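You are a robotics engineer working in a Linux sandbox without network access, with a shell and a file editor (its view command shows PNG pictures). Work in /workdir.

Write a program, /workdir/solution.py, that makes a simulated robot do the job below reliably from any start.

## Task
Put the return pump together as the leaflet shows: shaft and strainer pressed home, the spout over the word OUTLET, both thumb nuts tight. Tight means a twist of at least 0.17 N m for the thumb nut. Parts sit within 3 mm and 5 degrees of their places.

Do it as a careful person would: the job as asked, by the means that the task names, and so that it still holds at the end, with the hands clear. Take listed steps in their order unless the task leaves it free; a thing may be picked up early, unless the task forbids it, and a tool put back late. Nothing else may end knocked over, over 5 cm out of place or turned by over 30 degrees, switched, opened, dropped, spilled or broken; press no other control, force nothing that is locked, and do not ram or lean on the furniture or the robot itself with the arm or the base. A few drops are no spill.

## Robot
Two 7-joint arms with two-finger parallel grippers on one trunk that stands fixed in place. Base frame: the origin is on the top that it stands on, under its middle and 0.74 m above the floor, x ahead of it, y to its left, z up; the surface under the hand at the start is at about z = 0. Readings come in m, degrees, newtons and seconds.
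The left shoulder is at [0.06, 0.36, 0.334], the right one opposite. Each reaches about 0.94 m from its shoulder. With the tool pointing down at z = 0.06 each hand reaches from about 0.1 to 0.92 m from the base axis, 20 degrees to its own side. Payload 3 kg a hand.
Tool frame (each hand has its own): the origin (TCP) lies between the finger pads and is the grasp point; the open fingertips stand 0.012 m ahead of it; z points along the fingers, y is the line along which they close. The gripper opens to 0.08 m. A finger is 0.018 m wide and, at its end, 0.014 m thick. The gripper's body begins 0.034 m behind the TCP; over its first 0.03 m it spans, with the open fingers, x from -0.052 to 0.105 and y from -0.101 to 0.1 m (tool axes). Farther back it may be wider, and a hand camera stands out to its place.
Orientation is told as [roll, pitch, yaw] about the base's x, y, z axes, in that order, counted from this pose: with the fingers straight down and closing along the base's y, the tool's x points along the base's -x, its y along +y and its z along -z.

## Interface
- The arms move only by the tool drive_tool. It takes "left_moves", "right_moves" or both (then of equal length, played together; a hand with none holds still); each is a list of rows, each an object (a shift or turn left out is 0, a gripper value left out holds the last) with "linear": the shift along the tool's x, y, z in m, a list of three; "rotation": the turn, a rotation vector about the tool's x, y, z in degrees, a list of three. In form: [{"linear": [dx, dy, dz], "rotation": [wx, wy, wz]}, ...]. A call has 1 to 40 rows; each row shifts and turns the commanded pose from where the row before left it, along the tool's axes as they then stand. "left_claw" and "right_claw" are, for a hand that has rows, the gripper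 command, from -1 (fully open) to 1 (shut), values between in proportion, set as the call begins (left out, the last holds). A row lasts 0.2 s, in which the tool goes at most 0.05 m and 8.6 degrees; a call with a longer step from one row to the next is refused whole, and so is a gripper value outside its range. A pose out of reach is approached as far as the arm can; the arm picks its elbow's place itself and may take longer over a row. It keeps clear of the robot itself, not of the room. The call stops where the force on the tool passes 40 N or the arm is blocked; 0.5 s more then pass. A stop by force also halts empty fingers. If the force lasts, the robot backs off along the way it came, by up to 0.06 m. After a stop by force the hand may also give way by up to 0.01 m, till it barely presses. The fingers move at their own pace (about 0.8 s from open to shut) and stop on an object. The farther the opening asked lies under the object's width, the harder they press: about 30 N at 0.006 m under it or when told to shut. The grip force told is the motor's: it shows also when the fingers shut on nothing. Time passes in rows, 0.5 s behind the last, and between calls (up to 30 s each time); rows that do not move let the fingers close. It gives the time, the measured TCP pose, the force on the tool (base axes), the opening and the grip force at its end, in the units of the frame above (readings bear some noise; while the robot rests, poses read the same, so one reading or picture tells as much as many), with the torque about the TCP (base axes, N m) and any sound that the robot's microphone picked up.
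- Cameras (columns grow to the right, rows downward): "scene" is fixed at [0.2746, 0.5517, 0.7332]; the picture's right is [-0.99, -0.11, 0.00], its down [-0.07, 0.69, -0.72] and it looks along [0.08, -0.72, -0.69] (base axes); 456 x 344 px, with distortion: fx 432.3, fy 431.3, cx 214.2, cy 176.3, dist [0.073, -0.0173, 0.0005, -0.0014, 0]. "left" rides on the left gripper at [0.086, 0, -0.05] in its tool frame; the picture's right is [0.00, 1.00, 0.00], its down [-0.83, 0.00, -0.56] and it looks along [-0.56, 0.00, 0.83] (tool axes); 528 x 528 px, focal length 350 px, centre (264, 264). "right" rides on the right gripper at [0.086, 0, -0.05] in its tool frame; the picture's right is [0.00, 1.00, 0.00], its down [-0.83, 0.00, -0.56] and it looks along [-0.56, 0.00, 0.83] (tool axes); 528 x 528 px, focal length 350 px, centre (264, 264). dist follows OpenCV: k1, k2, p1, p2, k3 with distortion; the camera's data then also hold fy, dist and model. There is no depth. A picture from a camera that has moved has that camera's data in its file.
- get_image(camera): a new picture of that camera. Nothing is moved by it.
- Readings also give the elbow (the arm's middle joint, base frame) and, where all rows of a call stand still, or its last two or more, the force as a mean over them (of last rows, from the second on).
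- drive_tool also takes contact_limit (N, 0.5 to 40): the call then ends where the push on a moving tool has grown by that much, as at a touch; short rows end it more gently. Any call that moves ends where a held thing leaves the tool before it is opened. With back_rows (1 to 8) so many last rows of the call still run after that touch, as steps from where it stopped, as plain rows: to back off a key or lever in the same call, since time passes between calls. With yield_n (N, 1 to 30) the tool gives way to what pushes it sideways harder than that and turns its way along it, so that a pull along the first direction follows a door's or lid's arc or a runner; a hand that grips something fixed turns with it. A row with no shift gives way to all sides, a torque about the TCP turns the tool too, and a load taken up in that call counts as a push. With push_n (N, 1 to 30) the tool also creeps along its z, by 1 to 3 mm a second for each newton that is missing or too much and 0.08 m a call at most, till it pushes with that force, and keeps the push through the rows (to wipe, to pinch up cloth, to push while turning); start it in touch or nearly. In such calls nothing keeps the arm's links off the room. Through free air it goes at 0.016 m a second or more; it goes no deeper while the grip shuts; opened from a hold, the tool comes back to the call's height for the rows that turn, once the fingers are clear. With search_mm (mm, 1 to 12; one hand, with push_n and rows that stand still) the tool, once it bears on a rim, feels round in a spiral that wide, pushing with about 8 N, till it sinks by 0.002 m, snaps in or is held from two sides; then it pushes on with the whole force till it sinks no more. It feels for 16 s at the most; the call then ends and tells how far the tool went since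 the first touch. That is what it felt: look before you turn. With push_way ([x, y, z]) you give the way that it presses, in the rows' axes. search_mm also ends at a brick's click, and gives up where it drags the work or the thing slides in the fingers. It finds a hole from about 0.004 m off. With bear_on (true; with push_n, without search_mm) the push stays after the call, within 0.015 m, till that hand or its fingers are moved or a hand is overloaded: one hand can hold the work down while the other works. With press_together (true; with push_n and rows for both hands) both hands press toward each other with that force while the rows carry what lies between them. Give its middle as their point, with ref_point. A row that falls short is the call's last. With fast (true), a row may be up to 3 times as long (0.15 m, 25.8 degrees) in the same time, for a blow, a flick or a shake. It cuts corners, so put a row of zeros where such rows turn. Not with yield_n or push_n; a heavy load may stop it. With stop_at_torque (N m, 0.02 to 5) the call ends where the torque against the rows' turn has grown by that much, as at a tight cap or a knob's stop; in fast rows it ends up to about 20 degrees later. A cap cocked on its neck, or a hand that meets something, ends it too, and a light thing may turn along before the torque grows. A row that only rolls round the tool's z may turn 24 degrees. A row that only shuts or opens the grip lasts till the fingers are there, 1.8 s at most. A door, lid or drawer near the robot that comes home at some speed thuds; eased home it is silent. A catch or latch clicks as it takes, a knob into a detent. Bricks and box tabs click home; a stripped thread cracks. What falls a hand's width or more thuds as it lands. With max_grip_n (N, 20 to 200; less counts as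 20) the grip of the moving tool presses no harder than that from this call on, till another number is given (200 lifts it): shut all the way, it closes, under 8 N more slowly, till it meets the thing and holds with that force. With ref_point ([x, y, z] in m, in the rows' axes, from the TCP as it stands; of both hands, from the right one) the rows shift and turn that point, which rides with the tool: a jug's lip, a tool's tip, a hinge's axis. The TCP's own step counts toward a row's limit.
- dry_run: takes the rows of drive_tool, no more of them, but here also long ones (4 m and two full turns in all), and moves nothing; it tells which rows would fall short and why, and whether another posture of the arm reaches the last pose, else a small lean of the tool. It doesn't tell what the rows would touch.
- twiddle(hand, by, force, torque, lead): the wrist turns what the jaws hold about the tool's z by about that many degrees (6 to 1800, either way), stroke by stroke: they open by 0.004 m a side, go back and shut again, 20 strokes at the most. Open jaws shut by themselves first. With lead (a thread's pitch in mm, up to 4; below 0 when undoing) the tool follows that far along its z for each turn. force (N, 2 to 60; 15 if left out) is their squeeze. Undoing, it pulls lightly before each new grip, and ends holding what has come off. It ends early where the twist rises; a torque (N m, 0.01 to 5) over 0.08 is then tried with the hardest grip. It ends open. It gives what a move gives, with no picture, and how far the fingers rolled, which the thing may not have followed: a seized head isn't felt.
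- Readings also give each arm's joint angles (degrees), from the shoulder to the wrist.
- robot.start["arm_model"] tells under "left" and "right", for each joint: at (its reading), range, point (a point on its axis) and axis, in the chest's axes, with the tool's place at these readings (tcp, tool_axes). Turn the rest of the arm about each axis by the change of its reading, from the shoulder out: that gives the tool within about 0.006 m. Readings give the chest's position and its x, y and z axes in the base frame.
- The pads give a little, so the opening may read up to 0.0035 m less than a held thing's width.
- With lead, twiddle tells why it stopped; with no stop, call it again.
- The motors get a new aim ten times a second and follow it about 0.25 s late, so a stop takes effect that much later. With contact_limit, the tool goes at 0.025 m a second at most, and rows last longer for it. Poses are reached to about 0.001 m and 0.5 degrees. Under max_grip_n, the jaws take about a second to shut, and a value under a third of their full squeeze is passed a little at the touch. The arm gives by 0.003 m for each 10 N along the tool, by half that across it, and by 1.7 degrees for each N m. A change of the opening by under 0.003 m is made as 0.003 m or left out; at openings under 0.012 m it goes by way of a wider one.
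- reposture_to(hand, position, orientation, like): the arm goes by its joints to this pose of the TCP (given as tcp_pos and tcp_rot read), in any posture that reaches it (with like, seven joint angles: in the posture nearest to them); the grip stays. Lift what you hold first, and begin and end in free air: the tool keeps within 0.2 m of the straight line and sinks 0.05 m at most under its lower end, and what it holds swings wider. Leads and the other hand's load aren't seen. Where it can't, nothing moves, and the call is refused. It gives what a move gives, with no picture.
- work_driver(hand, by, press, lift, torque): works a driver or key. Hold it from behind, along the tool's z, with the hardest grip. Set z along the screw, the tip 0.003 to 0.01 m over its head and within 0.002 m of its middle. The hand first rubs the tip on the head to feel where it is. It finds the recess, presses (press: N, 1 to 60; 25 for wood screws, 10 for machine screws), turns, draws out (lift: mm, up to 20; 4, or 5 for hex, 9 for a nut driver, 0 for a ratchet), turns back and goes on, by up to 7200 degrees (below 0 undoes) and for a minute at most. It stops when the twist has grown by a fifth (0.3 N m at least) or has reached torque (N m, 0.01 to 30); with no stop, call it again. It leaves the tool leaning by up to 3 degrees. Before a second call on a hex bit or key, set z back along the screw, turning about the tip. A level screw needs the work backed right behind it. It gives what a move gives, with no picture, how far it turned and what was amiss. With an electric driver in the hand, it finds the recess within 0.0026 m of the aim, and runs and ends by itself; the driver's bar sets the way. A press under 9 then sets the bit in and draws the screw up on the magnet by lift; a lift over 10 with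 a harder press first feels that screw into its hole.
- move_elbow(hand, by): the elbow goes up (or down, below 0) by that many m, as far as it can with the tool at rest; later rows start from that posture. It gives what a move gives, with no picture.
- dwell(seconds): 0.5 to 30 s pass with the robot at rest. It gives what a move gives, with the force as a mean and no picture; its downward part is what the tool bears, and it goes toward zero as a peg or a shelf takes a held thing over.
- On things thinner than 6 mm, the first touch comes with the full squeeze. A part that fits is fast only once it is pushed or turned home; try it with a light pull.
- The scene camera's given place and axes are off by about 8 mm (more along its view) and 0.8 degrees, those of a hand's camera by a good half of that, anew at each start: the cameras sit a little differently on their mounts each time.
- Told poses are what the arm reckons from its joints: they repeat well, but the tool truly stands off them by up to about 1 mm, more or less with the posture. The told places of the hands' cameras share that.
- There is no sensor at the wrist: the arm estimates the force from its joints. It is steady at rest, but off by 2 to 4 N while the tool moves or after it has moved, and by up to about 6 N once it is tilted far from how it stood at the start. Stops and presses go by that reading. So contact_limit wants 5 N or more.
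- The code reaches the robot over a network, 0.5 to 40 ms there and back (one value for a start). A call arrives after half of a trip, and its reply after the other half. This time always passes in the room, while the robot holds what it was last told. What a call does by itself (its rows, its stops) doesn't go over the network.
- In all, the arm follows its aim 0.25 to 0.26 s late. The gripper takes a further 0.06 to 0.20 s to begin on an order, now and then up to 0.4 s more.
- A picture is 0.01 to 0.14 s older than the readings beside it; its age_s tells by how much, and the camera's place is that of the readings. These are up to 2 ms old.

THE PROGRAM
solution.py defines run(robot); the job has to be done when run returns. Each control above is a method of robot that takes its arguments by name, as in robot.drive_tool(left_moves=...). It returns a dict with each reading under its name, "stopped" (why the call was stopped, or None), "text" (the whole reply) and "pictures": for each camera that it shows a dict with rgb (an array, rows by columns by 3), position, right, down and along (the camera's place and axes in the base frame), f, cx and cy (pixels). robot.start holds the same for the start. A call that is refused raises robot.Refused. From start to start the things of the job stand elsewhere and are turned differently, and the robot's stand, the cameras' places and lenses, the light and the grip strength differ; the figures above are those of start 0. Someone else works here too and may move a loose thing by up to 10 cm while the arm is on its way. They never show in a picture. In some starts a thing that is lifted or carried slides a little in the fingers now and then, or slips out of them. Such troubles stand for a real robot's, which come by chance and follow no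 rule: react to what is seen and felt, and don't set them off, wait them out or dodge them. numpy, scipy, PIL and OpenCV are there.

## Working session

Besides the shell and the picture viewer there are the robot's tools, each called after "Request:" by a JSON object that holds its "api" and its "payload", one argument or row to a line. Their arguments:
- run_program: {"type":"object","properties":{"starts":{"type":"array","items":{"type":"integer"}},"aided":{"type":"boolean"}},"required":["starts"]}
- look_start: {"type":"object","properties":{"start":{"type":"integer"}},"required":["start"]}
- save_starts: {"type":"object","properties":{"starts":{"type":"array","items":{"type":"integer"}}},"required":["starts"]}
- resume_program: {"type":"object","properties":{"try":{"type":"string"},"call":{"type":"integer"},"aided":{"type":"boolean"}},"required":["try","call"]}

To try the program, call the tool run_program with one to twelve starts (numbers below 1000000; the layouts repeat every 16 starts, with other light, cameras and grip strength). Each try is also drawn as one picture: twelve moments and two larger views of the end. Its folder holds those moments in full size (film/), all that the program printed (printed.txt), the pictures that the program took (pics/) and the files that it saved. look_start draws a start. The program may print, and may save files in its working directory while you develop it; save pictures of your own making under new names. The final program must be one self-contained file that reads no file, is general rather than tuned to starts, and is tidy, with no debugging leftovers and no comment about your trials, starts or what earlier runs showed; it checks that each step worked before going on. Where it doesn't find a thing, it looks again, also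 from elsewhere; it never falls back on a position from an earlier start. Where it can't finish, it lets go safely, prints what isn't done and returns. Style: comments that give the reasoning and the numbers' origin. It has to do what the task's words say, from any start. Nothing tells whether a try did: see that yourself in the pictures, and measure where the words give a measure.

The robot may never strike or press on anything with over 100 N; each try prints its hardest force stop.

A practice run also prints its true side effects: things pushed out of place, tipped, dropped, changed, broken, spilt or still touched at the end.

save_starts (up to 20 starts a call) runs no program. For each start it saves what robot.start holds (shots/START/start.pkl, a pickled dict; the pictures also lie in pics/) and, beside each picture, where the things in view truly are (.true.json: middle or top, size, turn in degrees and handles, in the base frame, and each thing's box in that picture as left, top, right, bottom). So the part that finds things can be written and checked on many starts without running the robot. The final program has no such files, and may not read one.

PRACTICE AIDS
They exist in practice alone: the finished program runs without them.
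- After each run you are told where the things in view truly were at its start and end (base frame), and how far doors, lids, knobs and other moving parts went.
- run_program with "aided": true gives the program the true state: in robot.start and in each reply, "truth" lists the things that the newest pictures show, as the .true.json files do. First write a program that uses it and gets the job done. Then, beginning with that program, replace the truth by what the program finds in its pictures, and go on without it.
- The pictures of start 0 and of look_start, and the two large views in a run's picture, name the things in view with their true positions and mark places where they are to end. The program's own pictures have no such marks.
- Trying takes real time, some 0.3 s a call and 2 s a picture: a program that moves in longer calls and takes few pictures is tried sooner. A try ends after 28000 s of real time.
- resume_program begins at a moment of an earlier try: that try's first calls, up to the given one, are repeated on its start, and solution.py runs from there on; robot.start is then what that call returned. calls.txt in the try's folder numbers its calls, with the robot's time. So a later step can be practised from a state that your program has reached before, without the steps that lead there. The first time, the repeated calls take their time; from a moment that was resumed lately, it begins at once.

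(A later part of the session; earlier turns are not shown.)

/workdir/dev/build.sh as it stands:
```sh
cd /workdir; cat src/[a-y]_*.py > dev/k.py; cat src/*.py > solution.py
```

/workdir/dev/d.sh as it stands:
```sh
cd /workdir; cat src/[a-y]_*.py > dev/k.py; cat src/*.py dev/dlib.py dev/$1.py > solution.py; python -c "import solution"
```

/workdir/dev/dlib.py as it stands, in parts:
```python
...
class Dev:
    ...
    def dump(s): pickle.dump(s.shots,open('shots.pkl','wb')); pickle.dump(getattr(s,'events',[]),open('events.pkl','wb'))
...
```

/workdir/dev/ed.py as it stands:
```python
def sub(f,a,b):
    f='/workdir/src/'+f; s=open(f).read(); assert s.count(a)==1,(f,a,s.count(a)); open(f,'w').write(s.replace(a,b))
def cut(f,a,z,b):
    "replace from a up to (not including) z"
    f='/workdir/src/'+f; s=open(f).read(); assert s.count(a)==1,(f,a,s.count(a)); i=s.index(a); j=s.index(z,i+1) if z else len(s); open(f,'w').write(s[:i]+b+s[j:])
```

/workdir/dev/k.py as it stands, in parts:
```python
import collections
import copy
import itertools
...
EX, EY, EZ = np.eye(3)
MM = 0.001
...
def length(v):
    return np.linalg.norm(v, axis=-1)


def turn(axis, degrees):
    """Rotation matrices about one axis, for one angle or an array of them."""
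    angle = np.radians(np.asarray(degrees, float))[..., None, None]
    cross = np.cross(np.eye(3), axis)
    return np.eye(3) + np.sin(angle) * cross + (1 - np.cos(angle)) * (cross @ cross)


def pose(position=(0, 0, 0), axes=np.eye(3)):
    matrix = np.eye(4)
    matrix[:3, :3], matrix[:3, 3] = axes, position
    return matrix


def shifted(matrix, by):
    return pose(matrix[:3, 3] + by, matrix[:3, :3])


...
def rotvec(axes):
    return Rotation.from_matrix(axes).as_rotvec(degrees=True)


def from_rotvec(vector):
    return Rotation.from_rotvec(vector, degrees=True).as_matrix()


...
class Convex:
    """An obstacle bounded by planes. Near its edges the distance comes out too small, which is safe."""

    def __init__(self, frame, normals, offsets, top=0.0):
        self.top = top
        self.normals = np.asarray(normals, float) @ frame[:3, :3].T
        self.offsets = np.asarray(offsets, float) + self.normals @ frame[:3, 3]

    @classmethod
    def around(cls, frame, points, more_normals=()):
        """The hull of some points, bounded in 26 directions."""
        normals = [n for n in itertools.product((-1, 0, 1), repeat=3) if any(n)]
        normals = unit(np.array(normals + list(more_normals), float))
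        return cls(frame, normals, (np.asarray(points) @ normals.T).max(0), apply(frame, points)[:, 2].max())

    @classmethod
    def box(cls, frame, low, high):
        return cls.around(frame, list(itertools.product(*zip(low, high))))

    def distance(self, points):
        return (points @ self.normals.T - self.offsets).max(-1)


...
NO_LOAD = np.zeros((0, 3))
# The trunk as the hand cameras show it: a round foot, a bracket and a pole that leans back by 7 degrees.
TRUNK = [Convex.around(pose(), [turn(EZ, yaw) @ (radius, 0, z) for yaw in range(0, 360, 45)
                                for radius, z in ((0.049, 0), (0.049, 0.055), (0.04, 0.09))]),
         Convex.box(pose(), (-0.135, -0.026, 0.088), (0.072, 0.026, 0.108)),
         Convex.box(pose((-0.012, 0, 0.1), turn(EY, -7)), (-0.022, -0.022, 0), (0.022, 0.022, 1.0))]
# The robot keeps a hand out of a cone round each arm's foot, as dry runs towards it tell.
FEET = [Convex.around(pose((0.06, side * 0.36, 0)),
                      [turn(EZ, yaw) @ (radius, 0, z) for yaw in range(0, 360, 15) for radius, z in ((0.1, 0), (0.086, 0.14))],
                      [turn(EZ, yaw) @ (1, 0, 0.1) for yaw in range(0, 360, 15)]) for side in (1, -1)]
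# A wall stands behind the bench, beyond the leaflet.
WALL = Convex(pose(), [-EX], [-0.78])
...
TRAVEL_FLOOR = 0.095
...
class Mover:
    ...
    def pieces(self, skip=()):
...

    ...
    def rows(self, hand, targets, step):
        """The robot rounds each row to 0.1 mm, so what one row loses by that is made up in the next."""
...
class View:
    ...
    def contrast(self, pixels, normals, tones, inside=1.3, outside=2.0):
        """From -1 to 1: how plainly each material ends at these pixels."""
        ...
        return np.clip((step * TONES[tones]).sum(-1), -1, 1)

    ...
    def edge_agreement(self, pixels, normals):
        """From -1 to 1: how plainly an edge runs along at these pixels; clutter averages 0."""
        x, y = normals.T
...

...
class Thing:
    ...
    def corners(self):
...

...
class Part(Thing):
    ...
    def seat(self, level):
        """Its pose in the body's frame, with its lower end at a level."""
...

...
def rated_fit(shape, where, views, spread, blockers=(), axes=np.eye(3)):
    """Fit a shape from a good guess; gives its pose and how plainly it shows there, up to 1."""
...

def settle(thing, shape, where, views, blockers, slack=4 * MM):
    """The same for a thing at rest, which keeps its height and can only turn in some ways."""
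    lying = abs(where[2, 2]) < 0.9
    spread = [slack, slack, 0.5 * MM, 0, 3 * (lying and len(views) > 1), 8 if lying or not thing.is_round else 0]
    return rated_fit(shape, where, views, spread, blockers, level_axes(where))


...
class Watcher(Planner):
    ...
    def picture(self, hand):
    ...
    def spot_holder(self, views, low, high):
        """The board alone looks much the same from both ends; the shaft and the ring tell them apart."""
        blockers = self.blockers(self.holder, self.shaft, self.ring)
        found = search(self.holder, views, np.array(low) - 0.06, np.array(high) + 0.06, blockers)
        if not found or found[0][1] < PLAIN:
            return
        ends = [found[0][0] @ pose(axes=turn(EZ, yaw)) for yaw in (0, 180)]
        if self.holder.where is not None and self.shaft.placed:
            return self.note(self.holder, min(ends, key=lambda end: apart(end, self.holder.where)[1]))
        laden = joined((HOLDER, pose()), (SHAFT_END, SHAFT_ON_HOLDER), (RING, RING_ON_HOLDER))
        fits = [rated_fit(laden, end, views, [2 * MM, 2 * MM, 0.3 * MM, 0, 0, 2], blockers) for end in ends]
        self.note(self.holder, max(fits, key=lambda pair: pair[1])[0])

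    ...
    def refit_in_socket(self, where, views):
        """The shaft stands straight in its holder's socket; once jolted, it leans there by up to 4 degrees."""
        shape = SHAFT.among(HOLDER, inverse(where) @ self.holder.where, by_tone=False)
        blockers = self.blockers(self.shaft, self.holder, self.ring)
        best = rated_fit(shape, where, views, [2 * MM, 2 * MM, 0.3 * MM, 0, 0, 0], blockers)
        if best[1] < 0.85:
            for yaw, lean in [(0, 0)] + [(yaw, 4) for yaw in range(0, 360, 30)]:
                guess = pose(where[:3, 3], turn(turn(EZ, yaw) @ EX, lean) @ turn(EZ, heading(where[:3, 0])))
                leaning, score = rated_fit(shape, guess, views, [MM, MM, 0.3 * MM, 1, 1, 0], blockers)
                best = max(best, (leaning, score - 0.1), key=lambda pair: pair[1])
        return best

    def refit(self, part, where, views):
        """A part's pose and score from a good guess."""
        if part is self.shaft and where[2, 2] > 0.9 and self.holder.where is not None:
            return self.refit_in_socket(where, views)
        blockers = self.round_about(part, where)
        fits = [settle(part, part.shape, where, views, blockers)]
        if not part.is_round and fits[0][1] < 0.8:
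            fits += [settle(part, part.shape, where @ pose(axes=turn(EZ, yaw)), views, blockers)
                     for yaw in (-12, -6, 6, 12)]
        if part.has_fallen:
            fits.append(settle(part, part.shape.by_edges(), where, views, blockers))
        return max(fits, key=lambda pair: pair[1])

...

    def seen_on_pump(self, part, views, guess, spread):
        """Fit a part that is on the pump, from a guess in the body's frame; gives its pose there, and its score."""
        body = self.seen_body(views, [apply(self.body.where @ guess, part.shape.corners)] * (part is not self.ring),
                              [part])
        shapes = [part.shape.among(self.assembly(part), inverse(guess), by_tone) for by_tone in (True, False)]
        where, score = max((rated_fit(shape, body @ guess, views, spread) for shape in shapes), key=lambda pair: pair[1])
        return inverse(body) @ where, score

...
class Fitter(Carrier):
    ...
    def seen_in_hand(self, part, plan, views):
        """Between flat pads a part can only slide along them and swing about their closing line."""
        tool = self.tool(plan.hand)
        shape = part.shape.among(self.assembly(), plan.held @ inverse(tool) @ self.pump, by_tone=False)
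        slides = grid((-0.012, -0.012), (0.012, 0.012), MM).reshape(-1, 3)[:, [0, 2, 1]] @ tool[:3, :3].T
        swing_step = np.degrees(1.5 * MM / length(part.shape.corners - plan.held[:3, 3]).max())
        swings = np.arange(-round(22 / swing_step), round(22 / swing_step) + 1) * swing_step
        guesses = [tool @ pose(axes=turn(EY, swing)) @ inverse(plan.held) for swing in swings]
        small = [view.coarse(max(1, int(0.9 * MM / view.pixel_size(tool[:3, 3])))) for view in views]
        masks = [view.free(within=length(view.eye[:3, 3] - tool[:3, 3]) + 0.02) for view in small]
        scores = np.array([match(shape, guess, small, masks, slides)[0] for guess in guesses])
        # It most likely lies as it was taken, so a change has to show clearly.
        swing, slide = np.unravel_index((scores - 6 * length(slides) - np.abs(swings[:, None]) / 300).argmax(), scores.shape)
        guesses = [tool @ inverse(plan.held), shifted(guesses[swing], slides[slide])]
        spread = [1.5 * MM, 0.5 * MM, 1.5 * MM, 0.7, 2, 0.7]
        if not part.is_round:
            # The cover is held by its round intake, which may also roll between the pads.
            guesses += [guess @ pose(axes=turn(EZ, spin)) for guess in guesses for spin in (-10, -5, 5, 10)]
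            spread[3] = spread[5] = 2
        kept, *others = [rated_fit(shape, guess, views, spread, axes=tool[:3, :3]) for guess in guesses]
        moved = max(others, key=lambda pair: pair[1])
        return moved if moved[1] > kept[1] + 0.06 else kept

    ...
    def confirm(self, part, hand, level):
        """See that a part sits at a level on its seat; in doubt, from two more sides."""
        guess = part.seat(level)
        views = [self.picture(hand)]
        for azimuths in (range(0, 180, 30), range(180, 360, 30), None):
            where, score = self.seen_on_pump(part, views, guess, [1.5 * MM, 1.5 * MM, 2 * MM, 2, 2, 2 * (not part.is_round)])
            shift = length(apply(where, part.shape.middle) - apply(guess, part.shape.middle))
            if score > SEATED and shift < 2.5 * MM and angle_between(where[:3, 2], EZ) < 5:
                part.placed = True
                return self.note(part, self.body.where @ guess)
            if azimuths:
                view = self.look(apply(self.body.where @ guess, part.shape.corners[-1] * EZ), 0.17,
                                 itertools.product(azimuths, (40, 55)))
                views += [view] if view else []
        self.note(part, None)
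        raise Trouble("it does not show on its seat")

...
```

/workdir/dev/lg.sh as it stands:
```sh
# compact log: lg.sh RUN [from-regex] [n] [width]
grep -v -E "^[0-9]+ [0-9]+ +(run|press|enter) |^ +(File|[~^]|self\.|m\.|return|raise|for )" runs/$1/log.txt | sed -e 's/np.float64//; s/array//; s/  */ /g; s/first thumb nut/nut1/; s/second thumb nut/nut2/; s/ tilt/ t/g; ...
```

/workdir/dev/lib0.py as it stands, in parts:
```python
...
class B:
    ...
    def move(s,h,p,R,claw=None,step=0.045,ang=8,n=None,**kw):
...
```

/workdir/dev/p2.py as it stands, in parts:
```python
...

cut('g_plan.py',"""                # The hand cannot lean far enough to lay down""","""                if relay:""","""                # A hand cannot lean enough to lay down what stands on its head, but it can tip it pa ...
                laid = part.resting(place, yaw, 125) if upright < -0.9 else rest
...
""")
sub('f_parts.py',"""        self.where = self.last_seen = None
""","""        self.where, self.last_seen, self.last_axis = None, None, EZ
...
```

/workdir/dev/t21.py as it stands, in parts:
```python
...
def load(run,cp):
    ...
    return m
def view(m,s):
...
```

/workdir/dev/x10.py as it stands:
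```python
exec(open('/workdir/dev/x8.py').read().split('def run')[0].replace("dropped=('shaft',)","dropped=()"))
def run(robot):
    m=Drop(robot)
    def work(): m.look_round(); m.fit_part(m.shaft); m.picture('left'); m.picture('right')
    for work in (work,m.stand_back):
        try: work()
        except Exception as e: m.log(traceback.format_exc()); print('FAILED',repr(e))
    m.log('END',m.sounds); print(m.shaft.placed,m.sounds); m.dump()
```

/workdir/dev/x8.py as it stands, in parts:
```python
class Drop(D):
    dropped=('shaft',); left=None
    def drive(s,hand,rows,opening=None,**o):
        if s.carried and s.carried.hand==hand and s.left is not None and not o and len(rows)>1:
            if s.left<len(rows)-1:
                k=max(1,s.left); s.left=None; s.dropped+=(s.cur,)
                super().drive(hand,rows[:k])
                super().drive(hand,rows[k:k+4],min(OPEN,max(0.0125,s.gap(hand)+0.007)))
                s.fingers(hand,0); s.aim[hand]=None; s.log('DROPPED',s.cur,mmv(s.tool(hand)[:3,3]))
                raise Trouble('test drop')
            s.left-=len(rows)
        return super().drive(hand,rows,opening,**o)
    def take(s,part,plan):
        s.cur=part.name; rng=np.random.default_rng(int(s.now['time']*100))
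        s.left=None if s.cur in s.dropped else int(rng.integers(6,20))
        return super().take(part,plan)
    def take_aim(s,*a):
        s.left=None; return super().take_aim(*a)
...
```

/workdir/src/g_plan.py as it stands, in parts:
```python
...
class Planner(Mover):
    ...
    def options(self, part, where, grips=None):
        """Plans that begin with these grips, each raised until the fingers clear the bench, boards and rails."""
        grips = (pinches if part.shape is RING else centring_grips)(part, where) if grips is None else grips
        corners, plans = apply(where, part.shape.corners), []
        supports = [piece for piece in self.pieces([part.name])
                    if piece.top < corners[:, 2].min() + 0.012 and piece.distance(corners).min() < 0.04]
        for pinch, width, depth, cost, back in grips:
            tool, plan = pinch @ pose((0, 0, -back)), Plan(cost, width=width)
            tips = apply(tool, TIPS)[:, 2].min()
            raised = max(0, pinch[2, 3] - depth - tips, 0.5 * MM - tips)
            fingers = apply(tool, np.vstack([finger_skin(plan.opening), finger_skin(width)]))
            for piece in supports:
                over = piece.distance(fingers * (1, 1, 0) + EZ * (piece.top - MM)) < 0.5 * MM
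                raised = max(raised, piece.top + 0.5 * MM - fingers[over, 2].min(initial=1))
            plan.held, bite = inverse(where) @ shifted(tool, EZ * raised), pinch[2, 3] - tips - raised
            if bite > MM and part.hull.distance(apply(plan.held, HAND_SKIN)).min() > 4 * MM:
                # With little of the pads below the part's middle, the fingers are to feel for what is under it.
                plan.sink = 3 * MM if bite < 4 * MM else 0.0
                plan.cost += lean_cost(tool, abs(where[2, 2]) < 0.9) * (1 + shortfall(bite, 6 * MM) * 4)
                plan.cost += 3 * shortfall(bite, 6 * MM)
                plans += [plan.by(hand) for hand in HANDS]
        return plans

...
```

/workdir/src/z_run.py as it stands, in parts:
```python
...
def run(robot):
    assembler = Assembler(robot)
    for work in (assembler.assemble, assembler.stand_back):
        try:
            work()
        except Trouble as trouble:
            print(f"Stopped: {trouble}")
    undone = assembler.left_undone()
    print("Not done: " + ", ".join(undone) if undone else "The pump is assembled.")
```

View /workdir/pics/m.png

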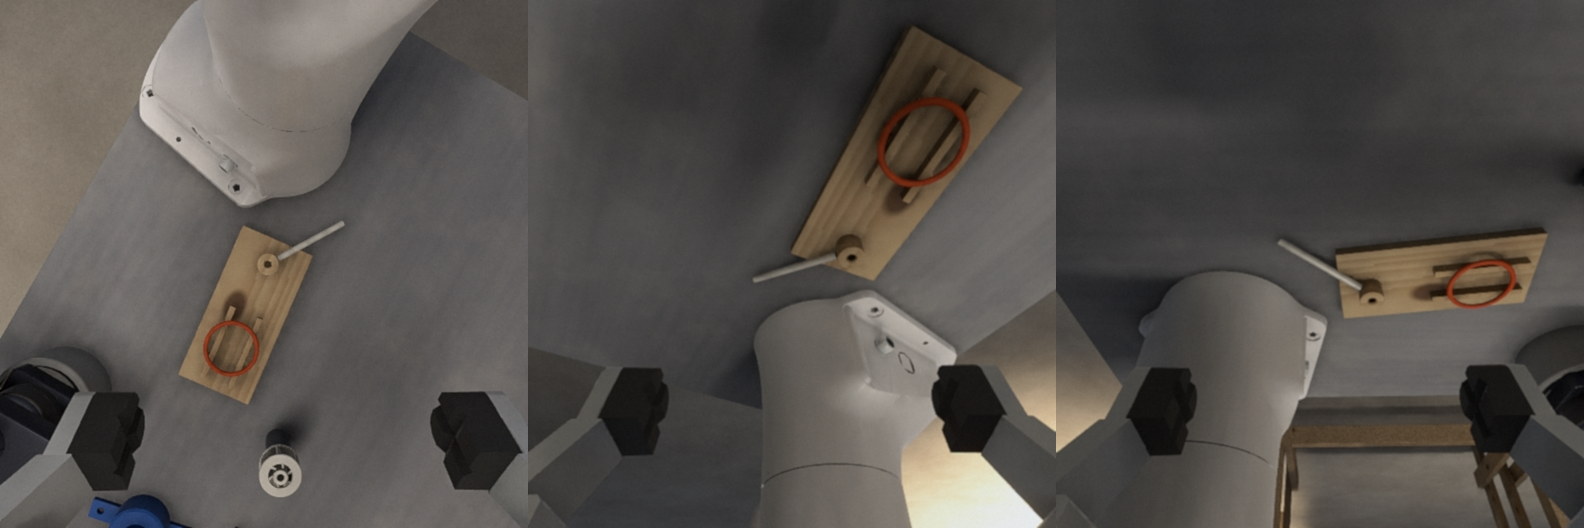

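```bash
cd /workdir/dev && python - <<'EOF'
from ed import *
sub('g_plan.py','''        supports = [piece for piece in self.pieces([part.name])
                    if piece.top < corners[:, 2].min() + 0.012 and piece.distance(corners).min() < 0.04]
''','''        supports = [piece for piece in self.pieces([part.name])
                    if piece.top < max(corners[:, 2].min(), 0) + 0.012 and piece.distance(corners).min() < 0.04]
''')
EOF
cd ..; awk 'length>120{print FILENAME":"FNR": "length": "$0}' src/*.py; python -m pyflakes --version 2>&1 | head -1
```

```text
src/c_move.py:12: 127:                       [turn(EZ, yaw) @ (radius, 0, z) for yaw in range(0, 360, 15) for radius, z in ((0.1, 0), (0.086, 0.14))],
src/c_move.py:259: 122:                 rows.append({"linear": move[:3, 3].round(4).tolist(), "rotation": rotvec(move[:3, :3]).round(1).tolist()})
src/e_view.py:190: 122:             plain = view.contrast(pixels, normals, tones[used]) if shape.by_tone else view.edge_agreement(pixels, normals)
src/g_plan.py:34: 121:     """Grips from any side, which serve to get a part that is not upright out of a corner; it may twist as they close."""
src/h_look.py:359: 121:         where, score = max((rated_fit(shape, body @ guess, views, spread) for shape in shapes), key=lambda pair: pair[1])
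src/i_carry.py:73: 121:             ways.append([corner, shifted(corner, EZ * max(TRAVEL_FLOOR - lowest, start[2, 3] + rise - corner[2, 3], 0))])
src/j_fit.py:31: 125:         swing, slide = np.unravel_index((scores - 6 * length(slides) - np.abs(swings[:, None]) / 300).argmax(), scores.shape)
src/j_fit.py:125: 122:         """Push down in short strides, giving way sideways, to a level, a snap or a force that depends on the friction."""
src/j_fit.py:180: 125:             where, score = self.seen_on_pump(part, views, guess, [1.5 * MM, 1.5 * MM, 2 * MM, 2, 2, 2 * (not part.is_round)])
python3.13: No module named pyflakes
```

```bash
cd /workdir/dev && cat > p4.py <<'EOF'
from ed import *
cut('c_move.py','''# The trunk as the hand cameras show it''','''# A wall stands behind''','''# The trunk as the hand cameras show it: a round foot, a bracket and a pole that leans back by 7 degrees.
TRUNK = [Convex.round(pose(), ((0.049, 0), (0.049, 0.055), (0.04, 0.09))),
         Convex.box(pose(), (-0.135, -0.026, 0.088), (0.072, 0.026, 0.108)),
         Convex.box(pose((-0.012, 0, 0.1), turn(EY, -7)), (-0.022, -0.022, 0), (0.022, 0.022, 1.0))]
# The robot keeps a hand out of a cone round each arm's foot; dry_run tells its size.
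FEET = [Convex.round(pose((0.06, side * 0.36, 0)), ((0.1, 0), (0.086, 0.14)), 24) for side in (1, -1)]
''')
sub('a_geom.py','''    def distance(self, points):''','''    @classmethod
    def round(cls, frame, profile, sides=8):
        """A body of revolution with this outline of (radius, height) pairs."""
        turns = turn(EZ, np.arange(sides) * 360 / sides)
        (wide, low), (narrow, high) = profile[:2]
        return cls.around(frame, np.vstack([turns @ (radius, 0, z) for radius, z in profile]),
                          turns @ (high - low, 0, wide - narrow))

    def distance(self, points):''')
sub('c_move.py','''                rows.append({"linear": move[:3, 3].round(4).tolist(), "rotation": rotvec(move[:3, :3]).round(1).tolist()})
                here = here @ pose(rows[-1]["linear"], from_rotvec(rows[-1]["rotation"]))
''','''                linear, rotation = move[:3, 3].round(4), rotvec(move[:3, :3]).round(1)
                rows.append({"linear": linear.tolist(), "rotation": rotation.tolist()})
                here = here @ pose(linear, from_rotvec(rotation))
''')
sub('e_view.py','''            plain = view.contrast(pixels, normals, tones[used]) if shape.by_tone else view.edge_agreement(pixels, normals)
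''','''            if shape.by_tone:
                plain = view.contrast(pixels, normals, tones[used])
            else:
                plain = view.edge_agreement(pixels, normals)
''')
sub('g_plan.py','''Grips from any side, which serve to get a part that is not upright out of a corner; it may twist as they close.''','''Grips from any side, to get a part that is not upright out of a corner; it may twist as they close.''')
sub('i_carry.py','''            ways.append([corner, shifted(corner, EZ * max(TRAVEL_FLOOR - lowest, start[2, 3] + rise - corner[2, 3], 0))])
''','''            up = max(TRAVEL_FLOOR - lowest, start[2, 3] + rise - corner[2, 3], 0)
            ways.append([corner, shifted(corner, EZ * up)])
''')
sub('j_fit.py','''        swing, slide = np.unravel_index((scores - 6 * length(slides) - np.abs(swings[:, None]) / 300).argmax(), scores.shape)
''','''        scores -= 6 * length(slides) + np.abs(swings[:, None]) / 300
        swing, slide = np.unravel_index(scores.argmax(), scores.shape)
''')
sub('j_fit.py','''Push down in short strides, giving way sideways, to a level, a snap or a force that depends on the friction.''','''Push down in strides, giving way sideways, to a level, a snap or a force that depends on the friction.''')
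sub('j_fit.py','''        guess = part.seat(level)
        views = [self.picture(hand)]
''','''        guess, views = part.seat(level), [self.picture(hand)]
        spread = [1.5 * MM, 1.5 * MM, 2 * MM, 2, 2, 2 * (not part.is_round)]
''')
sub('j_fit.py','''guess, [1.5 * MM, 1.5 * MM, 2 * MM, 2, 2, 2 * (not part.is_round)])''','''guess, spread)''')
# one helper for "the fit with the best score"
sub('f_parts.py','''def settle(thing''','''def plainest(fits):
    """The best of some (pose, score) pairs."""
    return max(fits, key=lambda pair: pair[1])


def settle(thing''')
sub('h_look.py','max(fits, key=lambda pair: pair[1])[0])','plainest(fits)[0])')
sub('h_look.py','return max(fits, key=lambda pair: pair[1])','return plainest(fits)')
sub('h_look.py','best = max(best, (leaning, score - 0.1), key=lambda pair: pair[1])','best = plainest([best, (leaning, score - 0.1)])')
sub('h_look.py','max((rated_fit(shape, body @ guess, views, spread) for shape in shapes), key=lambda pair: pair[1])','plainest(rated_fit(shape, body @ guess, views, spread) for shape in shapes)')
sub('j_fit.py','max(others, key=lambda pair: pair[1])','plainest(others)')
sub('a_geom.py','''import collections
''','''"""Put the return pump together as its leaflet shows.

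The order is shaft, impeller, seal ring, cover, both thumb nuts, strainer. The hand cameras look over
the bench, and measured outlines of the things are fitted to the pictures. Each part is taken by the
hand that reaches it best, seen in that hand together with the pump, felt into its seat, and seen
there before the next one is begun. A part that has been moved, or has slipped, is looked for again.
"""
import collections
''')
EOF
python - <<'EOF'
import pickle,numpy as np
import k
P=np.random.default_rng(0).uniform((-0.2,-0.6,0),(0.3,0.6,0.3),(20000,3))
pickle.dump((P,[p.distance(P) for p in k.TRUNK+k.FEET]),open('/tmp/d.pkl','wb'))
EOF
python p4.py && sh d.sh x10 && python - <<'EOF'
import pickle,numpy as np
import k
P,D=pickle.load(open('/tmp/d.pkl','rb'))
print([float(abs(p.distance(P)-d).max().round(6)) for p,d in zip(k.TRUNK+k.FEET,D)])
EOF
cd ..; awk 'length>120{print FILENAME":"FNR": "length": "$0}' src/*.py; grep -n "^ *#\|  # " src/*.py | grep -i -E "run|start|trial|tried|seen|showed|mostly" | cut -c1-170
```

```text
[0.0, 0.0, 0.0, 0.0, 0.0]
src/b_arm.py:2:# Link lengths, read from the joint points in robot.start["arm_model"].
src/b_arm.py:97:            # That same line, seen from links 4 and 6, sets the two joints between them.
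src/c_move.py:5:# The trunk as the hand cameras show it: a round foot, a bracket and a pole that leans back by 7 degrees.
src/c_move.py:9:# The robot keeps a hand out of a cone round each arm's foot; dry_run tells its size.
src/c_move.py:169:        trees = [[[start]], [[goal]]]  # each branch lists the waypoints from its root
src/f_parts.py:173:            # Guesses are tried on pixels so large that the thing only just shows.
src/g_plan.py:4:# Costs of a plan: up to EASY no joint, obstacle or lean is near its limit; beyond HOPELESS it is not tried.
src/h_look.py:2:# What of the robot itself could be taken for a part: the trunk, and the plates under the arms.
src/h_look.py:13:# True things mostly score 0.7 to 1 in settle(); other things of their colour mostly stay under 0.55.
src/j_fit.py:98:                # The impeller rubs on the shaft from the start.
src/z_run.py:1:# ------------------------------------------------------------------ the whole job
src/z_run.py:12:            self.push_home(self.shaft)  # the impeller has pulled it out of its catch
src/z_run.py:18:        # The cover rocks on its seal, so the nut that was tightened first is tried again after the other.
```

```bash
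cd /workdir && ls runs/050_start9 runs/048_start12 && sed -i 's/int(rng.integers(6,20))/int(rng.integers(*s.when))/; s/left=None$/left=None; when=(6,20)/' dev/x8.py && head -3 dev/x8.py && sed -i 's/    m=Drop(robot)/    m=Drop(robot); m.when=(17,26)/' dev/x10.py && sh dev/d.sh x10 && grep -n "when" solution.py | tail -4
```

```text
runs/048_start12:
calls.txt
cp_0.pkl
cp_1.pkl
cp_2.pkl
cp_3.pkl
cp_4.pkl
cp_4d.pkl
cp_5.pkl
cp_5d.pkl
cp_6.pkl
cp_look.pkl
cp_t0.pkl
cp_t1.pkl
cp_t2.pkl
events.pkl
film
film.png
log.txt
pics
printed.txt
shots.pkl
solution.py

runs/050_start9:
calls.txt
cp_look.pkl
events.pkl
film
film.png
log.txt
pics
printed.txt
shots.pkl
solution.py
class Drop(D):
    dropped=('shaft',); left=None; when=(6,20)
    def drive(s,hand,rows,opening=None,**o):
280:# The robot keeps its own distance from itself: a little in straight moves, more when it changes posture.
2379:    m=Drop(robot); m.when=(17,26)
```

```bash
cd /workdir && sed -i 's/int(rng.integers(6,20))/int(rng.integers(*s.when))/' dev/x8.py; grep -n "rng.integers" dev/x8.py; sh dev/d.sh x10; tail -9 solution.py
```

```text
15:        s.left=None if s.cur in s.dropped else int(rng.integers(*s.when))
class D(Dev,Assembler): pass
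exec(open('/workdir/dev/x8.py').read().split('def run')[0].replace("dropped=('shaft',)","dropped=()"))
def run(robot):
    m=Drop(robot); m.when=(17,26)
    def work(): m.look_round(); m.fit_part(m.shaft); m.picture('left'); m.picture('right')
    for work in (work,m.stand_back):
        try: work()
        except Exception as e: m.log(traceback.format_exc()); print('FAILED',repr(e))
    m.log('END',m.sounds); print(m.shaft.placed,m.sounds); m.dump()
```

Request:
{"api": "run_program", "payload": {
  "starts": [9,3,6,10,13],
  "aided": true
}}

```text
start 9: the program ran to its end; ended at 373 s after 243 calls; force stops 0; side effects: none; picture: runs/051_start9/film.png
truly, at the start (base frame, m): impeller middle [0.118, -0.134, 0.033], turned 90.0 degrees; orange seal ring middle [0.166, 0.077, 0.021], turned -77.0 degrees; blue pump cover middle [0.287, -0.634, 0.021], turned -84.0 degrees; ceramic shaft middle [0.144, 0.168, 0.051], turned -77.0 degrees; thumb nut middle [0.423, -0.126, 0.013], turned -90.0 degrees; thumb nut middle [0.24, -0.372, 0.013], turned -4.0 degrees; intake strainer middle [0.372, -0.494, 0.018], turned 12.0 degrees; leaflet middle [0.653, -0.169, 0.133], turned -100.0 degrees
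truly, at the end (base frame, m): impeller middle [0.118, -0.134, 0.033], turned 90.0 degrees; orange seal ring middle [0.166, 0.077, 0.021], turned -77.0 degrees; blue pump cover middle [0.287, -0.634, 0.021], turned -84.0 degrees; ceramic shaft middle [0.29, -0.22, 0.071], turned 104.0 degrees; thumb nut middle [0.423, -0.126, 0.013], turned -90.0 degrees; thumb nut middle [0.24, -0.372, 0.013], turned -4.0 degrees; intake strainer middle [0.372, -0.494, 0.018], turned 12.0 degrees; leaflet middle [0.653, -0.169, 0.133], turned -100.0 degrees; pump parts holder middle [0.157, 0.111, 0.014], turned -77.0 degrees
shaft: test drop
True ['snap']

start 3: the program ran to its end; ended at 477 s after 309 calls; force stops 0; side effects: none; picture: runs/051_start3/film.png
truly, at the start (base frame, m): impeller middle [0.294, 0.348, 0.033], turned -131.0 degrees; orange seal ring middle [0.153, 0.472, 0.021], turned -116.0 degrees; blue pump cover middle [0.294, -0.034, 0.021], turned 11.0 degrees; ceramic shaft middle [0.194, 0.555, 0.051], turned -116.0 degrees; thumb nut middle [0.369, -0.19, 0.013], turned 103.0 degrees; thumb nut middle [0.27, -0.142, 0.013], turned 19.0 degrees; intake strainer middle [0.191, -0.249, 0.018], turned 74.0 degrees
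truly, at the end (base frame, m): impeller middle [0.335, 0.328, 0.033], turned -130.0 degrees; orange seal ring middle [0.153, 0.472, 0.021], turned -116.0 degrees; blue pump cover middle [0.294, -0.034, 0.021], turned 11.0 degrees; ceramic shaft middle [0.29, 0.18, 0.071], turned 46.0 degrees; thumb nut middle [0.27, -0.142, 0.013], turned 19.0 degrees; intake strainer middle [0.191, -0.249, 0.018], turned 74.0 degrees; leaflet middle [0.512, 0.311, 0.133], turned -85.0 degrees; pump parts holder middle [0.168, 0.503, 0.014], turned -116.0 degrees
shaft: test drop
shaft: it does not snap in, and is to be turned end for end
True ['snap']

start 6: the program ran to its end; ended at 431 s after 275 calls; force stops 0; side effects: none; picture: runs/051_start6/film.png
truly, at the start (base frame, m): impeller middle [0.341, 0.344, 0.033], turned 67.0 degrees; orange seal ring middle [0.109, 0.509, 0.021], turned -74.0 degrees; blue pump cover middle [0.215, -0.058, 0.021], turned 116.0 degrees; ceramic shaft middle [0.084, 0.599, 0.051], turned -74.0 degrees; thumb nut middle [0.368, 0.276, 0.013], turned 126.0 degrees; thumb nut middle [0.339, 0.104, 0.013], turned -36.0 degrees; intake strainer middle [0.109, -0.053, 0.018], turned 175.0 degrees; leaflet middle [0.552, 0.276, 0.133], turned -92.0 degrees; pump parts holder middle [0.099, 0.543, 0.014], turned -74.0 degrees
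truly, at the end (base frame, m): impeller middle [0.341, 0.344, 0.033], turned 67.0 degrees; blue pump cover middle [0.215, -0.058, 0.021], turned 116.0 degrees; ceramic shaft middle [0.24, 0.23, 0.071], turned 104.0 degrees; thumb nut middle [0.368, 0.276, 0.013], turned 126.0 degrees; thumb nut middle [0.339, 0.104, 0.013], turned -36.0 degrees; intake strainer middle [0.109, -0.053, 0.018], turned 175.0 degrees; leaflet middle [0.552, 0.276, 0.133], turned -92.0 degrees; rod holder middle [0.155, -0.79, 0.014], turned -90.0 degrees
shaft: test drop
shaft: it does not snap in, and is to be turned end for end
True ['snap']

start 10: the program ran to its end; ended at 1005 s after 662 calls; force stops 0; side effects: none; picture: runs/051_start10/film.png
truly, at the start (base frame, m): orange seal ring middle [0.268, 0.167, 0.021], turned -70.0 degrees; blue pump cover middle [0.362, -0.246, 0.021], turned 170.0 degrees; ceramic shaft middle [0.236, 0.254, 0.051], turned -70.0 degrees; thumb nut middle [0.235, -0.33, 0.013], turned 140.0 degrees; thumb nut middle [0.256, -0.389, 0.013], turned -138.0 degrees; intake strainer middle [0.237, -0.255, 0.018], turned 132.0 degrees; leaflet middle [0.563, 0.057, 0.133], turned -81.0 degrees
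truly, at the end (base frame, m): impeller middle [0.13, 0.189, 0.033], turned -171.0 degrees; ceramic shaft middle [0.29, -0.02, 0.071], turned -105.0 degrees; leaflet middle [0.563, 0.057, 0.133], turned -81.0 degrees; pump parts holder middle [0.255, 0.199, 0.014], turned -69.0 degrees
shaft: test drop
shaft: the shaft was not found
shaft: the left arm did not arrive: None
shaft: it does not snap in, and is to be turned end for end
True ['snap']

start 13: the program ran to its end; ended at 528 s after 353 calls; force stops 0; side effects: none; picture: runs/051_start13/film.png
truly, at the start (base frame, m): impeller middle [0.258, 0.355, 0.033], turned 124.0 degrees; orange seal ring middle [0.184, 0.492, 0.021], turned -129.0 degrees; blue pump cover middle [0.251, -0.29, 0.021], turned -99.0 degrees; ceramic shaft middle [0.242, 0.565, 0.051], turned -129.0 degrees; thumb nut middle [0.415, 0.064, 0.013], turned 104.0 degrees; intake strainer middle [0.375, -0.112, 0.018], turned 34.0 degrees; leaflet middle [0.591, 0.268, 0.133], turned -97.0 degrees
truly, at the end (base frame, m): impeller middle [0.258, 0.355, 0.033], turned 124.0 degrees; orange seal ring middle [0.184, 0.492, 0.021], turned -129.0 degrees; blue pump cover middle [0.251, -0.29, 0.021], turned -99.0 degrees; ceramic shaft middle [0.29, 0.18, 0.071], turned 105.0 degrees; intake strainer middle [0.375, -0.112, 0.018], turned 34.0 degrees; leaflet middle [0.591, 0.268, 0.133], turned -97.0 degrees; pump parts holder middle [0.206, 0.519, 0.014], turned -129.0 degrees
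shaft: test drop
shaft: the left hand did not arrive: stopped in row 7 (left hand): the held thing left the tool; the commanded pose is now the measured one
shaft: it does not snap in, and is to be turned end for end
True ['snap']
```

```bash
cd /workdir && sh dev/lg.sh 051_start10 "DROPPED" 400 170 | grep -E "DROPPED|TROUBLE|PLAN|INSPECT|REFUSED|repost|!|OOR" | awk '!/INSPECT/ || $5>0.6' | cut -c1-190; sh dev/lg.sh 051_start13 "DROPPED" 400 170 | grep -E "DROPPED|TROUBLE|PLAN|TAKE|REFUSED|repost|!|OOR" | cut -c1-190
```

```text
108 175 DROPPED shaft [293.4 66.5 210.1]
108 175 TROUBLE shaft test drop ['mount', 'carry', 'go', 'travel', 'leg', 'glide', 'line', 'drive']
311 469 REFUSED reposture_to reposture_to was refused: it found no way there; nothing moved
312 470 REFUSED reposture_to reposture_to was refused: it found no way there; nothing moved
313 471 REFUSED reposture_to reposture_to was refused: it found no way there; nothing moved
365 543 TROUBLE shaft the shaft was not found ['find']
381 573 INSPECT shaft 0.78 est [245.7 119.1 16.8] t 73.5 | err [-4.7 -1.1 -1.8] t 107 z [-0.001, 0.03] shot 82
419 616 PLAN shaft [245.7 119.1 16.8] ((5.8), 'right', 'tilt', 73, 'camera down', 'w', 10, '', 'relay', ([379., 359., 3.]))
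446 662 ! right [370.8 351.9 15.1] F ('inst', [-0.2, -0.5, 2.5]) T -0.02 gap 0.0046 stopped in row 27 (right hand): the force on the tool changed by as much as was asked;
451 666 PLAN shaft [347.7 330.7 3. ] ((3.8), 'right', 'tilt', 60, 'camera down', 'w', 6, 'sink', '', ([289.6, -20.2, 29.1]))
490 730 TROUBLE shaft the left arm did not arrive: None ['mount', 'take_aim', 'take_aim', 'side_view', 'make_way', 'travel', 'leg']
536 812 TROUBLE shaft it does not snap in, and is to be turned end for end ['mount']
551 833 PLAN shaft [379.9 120.3 3. ] ((4.3), 'right', 'tilt', 115, 'camera up', 'w', 6, 'sink', 'relay', ([321., 301., 3.]))
583 878 PLAN shaft [349.4 329.6 3. ] ((3.8), 'left', 'tilt', 60, 'camera down', 'w', 6, 'sink', '', ([289.6, -20.2, 29.1]))
599 908 ! left [376.1 356.7 15.2] F ('inst', [2.2, -0.1, 1.4]) T -0.25 gap 0.0244 stopped in row 6 (left hand): the force on the tool changed by as much as was asked; the
648 996 ! press left [302.3 -27. 106.9] F [3.12, -0.15, 14.06] T -0.23 gap 0.0046 snap 
107 182 DROPPED shaft [328.6 453.6 187.8]
107 182 TROUBLE shaft test drop ['mount', 'carry', 'go', 'travel', 'leg', 'glide', 'line', 'drive']
119 197 PLAN shaft [326.6 472.8 3.1] ((5.5), 'left', 'tilt', 105, 'camera up', 'w', 6, 'sink', 'relay', ([410., 289., 3.]))
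122 207 REFUSED reposture_to reposture_to was refused: it found no way there; nothing moved
123 209 REFUSED reposture_to reposture_to was refused: it found no way there; nothing moved
124 210 REFUSED reposture_to reposture_to was refused: it found no way there; nothing moved
133 221 ! left [301.8 497.5 14.4] F ('inst', [-1.6, -1.1, 0.0]) T 0.2 gap 0.0234 stopped in row 6 (left hand): the force on the tool changed by as much as was asked; the 
136 225 ! left [302.4 498.7 38. ] F ('inst', [-0.5, 0.5, 0.4]) T 0.12 gap 0.0 stopped in row 7 (left hand): the held thing left the tool; the commanded pose is now the 
136 225 TAKE gap 0.0
136 225 TROUBLE shaft the left hand did not arrive: stopped in row 7 (left hand): the held thing left the tool; the commanded pose is now the measured one ['take', 'take'
151 245 PLAN shaft [325.4 474.2 2.9] ((5.7), 'left', 'tilt', 105, 'camera up', 'w', 6, 'sink', 'relay', ([410., 289., 3.]))
154 256 REFUSED reposture_to reposture_to was refused: it found no way there; nothing moved
155 257 REFUSED reposture_to reposture_to was refused: it found no way there; nothing moved
156 258 REFUSED reposture_to reposture_to was refused: it found no way there; nothing moved
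165 270 ! left [300.7 499.7 14.6] F ('inst', [-2.0, 1.4, -0.1]) T 0.23 gap 0.0245 stopped in row 7 (left hand): the force on the tool changed by as much as was asked; the
170 276 TAKE gap 0.0046
177 289 ! left [409.9 366.8 14.9] F ('inst', [-0.9, 0.8, 0.6]) T 0.06 gap 0.0046 stopped in row 28 (left hand): the force on the tool changed by as much as was asked; the
182 293 PLAN shaft [409.5 328.9 3. ] ((4.1), 'left', 'tilt', 60, 'camera down', 'w', 6, 'sink', '', ([290.7, 180.3, 30.8]))
192 308 ! left [410.4 368.9 15.9] F ('inst', [0.3, -1.1, 1.5]) T 0.16 gap 0.0245 stopped in row 6 (left hand): the force on the tool changed by as much as was asked; the 
197 314 TAKE gap 0.0046
243 389 TROUBLE shaft it does not snap in, and is to be turned end for end ['mount']
254 407 ! left [241.6 -62.5 15.8] F ('inst', [-0.6, 0.7, 0.6]) T 0.22 gap 0.0046 stopped in row 28 (left hand): the force on the tool changed by as much as was asked; the
259 411 PLAN shaft [259.4 -31.1 3. ] ((2.0), 'left', 'tilt', 105, 'camera up', 'w', 6, 'sink', 'relay', ([289., -1., 3.]))
268 424 ! left [278.3 -1.1 14.5] F ('inst', [-0.6, 0.3, 2.5]) T 0.21 gap 0.0234 stopped in row 6 (left hand): the force on the tool changed by as much as was asked; the c
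273 430 TAKE gap 0.0046
290 450 PLAN shaft [262.1 -25.9 3.1] ((3.6), 'left', 'tilt', 60, 'camera down', 'w', 6, 'sink', '', ([290.7, 180.3, 30.8]))
301 467 ! left [234.7 -52.6 15.7] F ('inst', [-1.1, 0.9, 0.7]) T 0.15 gap 0.0241 stopped in row 6 (left hand): the force on the tool changed by as much as was asked; the 
306 472 TAKE gap 0.0046
336 521 ! press left [301.1 185.3 109.7] F [-2.07, -0.45, 11.62] T 0.28 gap 0.0046 snap 
```

```bash
cd /workdir/dev && python - <<'EOF'
from ed import *
sub('z_run.py','''        except Trouble as trouble:
            print(f"Stopped: {trouble}")
''','''        except Exception as trouble:  # whatever stops the work, the hands are still to let go and stand back
            print(f"Stopped: {trouble}")
''')
EOF
sh build.sh && cd .. && python -c "import solution" && wc -l solution.py && tail -15 solution.py && mkdir -p keep && cp solution.py keep/clean1.py
```

```text
2276 solution.py

    def left_undone(self):
        return ([f"{part.name} not fitted" for part in self.parts if not part.placed]
                + [f"{nut.name} not tight" for nut in self.nuts if nut not in self.tight])


def run(robot):
    assembler = Assembler(robot)
    for work in (assembler.assemble, assembler.stand_back):
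        try:
            work()
        except Exception as trouble:  # whatever stops the work, the hands are still to let go and stand back
            print(f"Stopped: {trouble}")
    undone = assembler.left_undone()
    print("Not done: " + ", ".join(undone) if undone else "The pump is assembled.")
```

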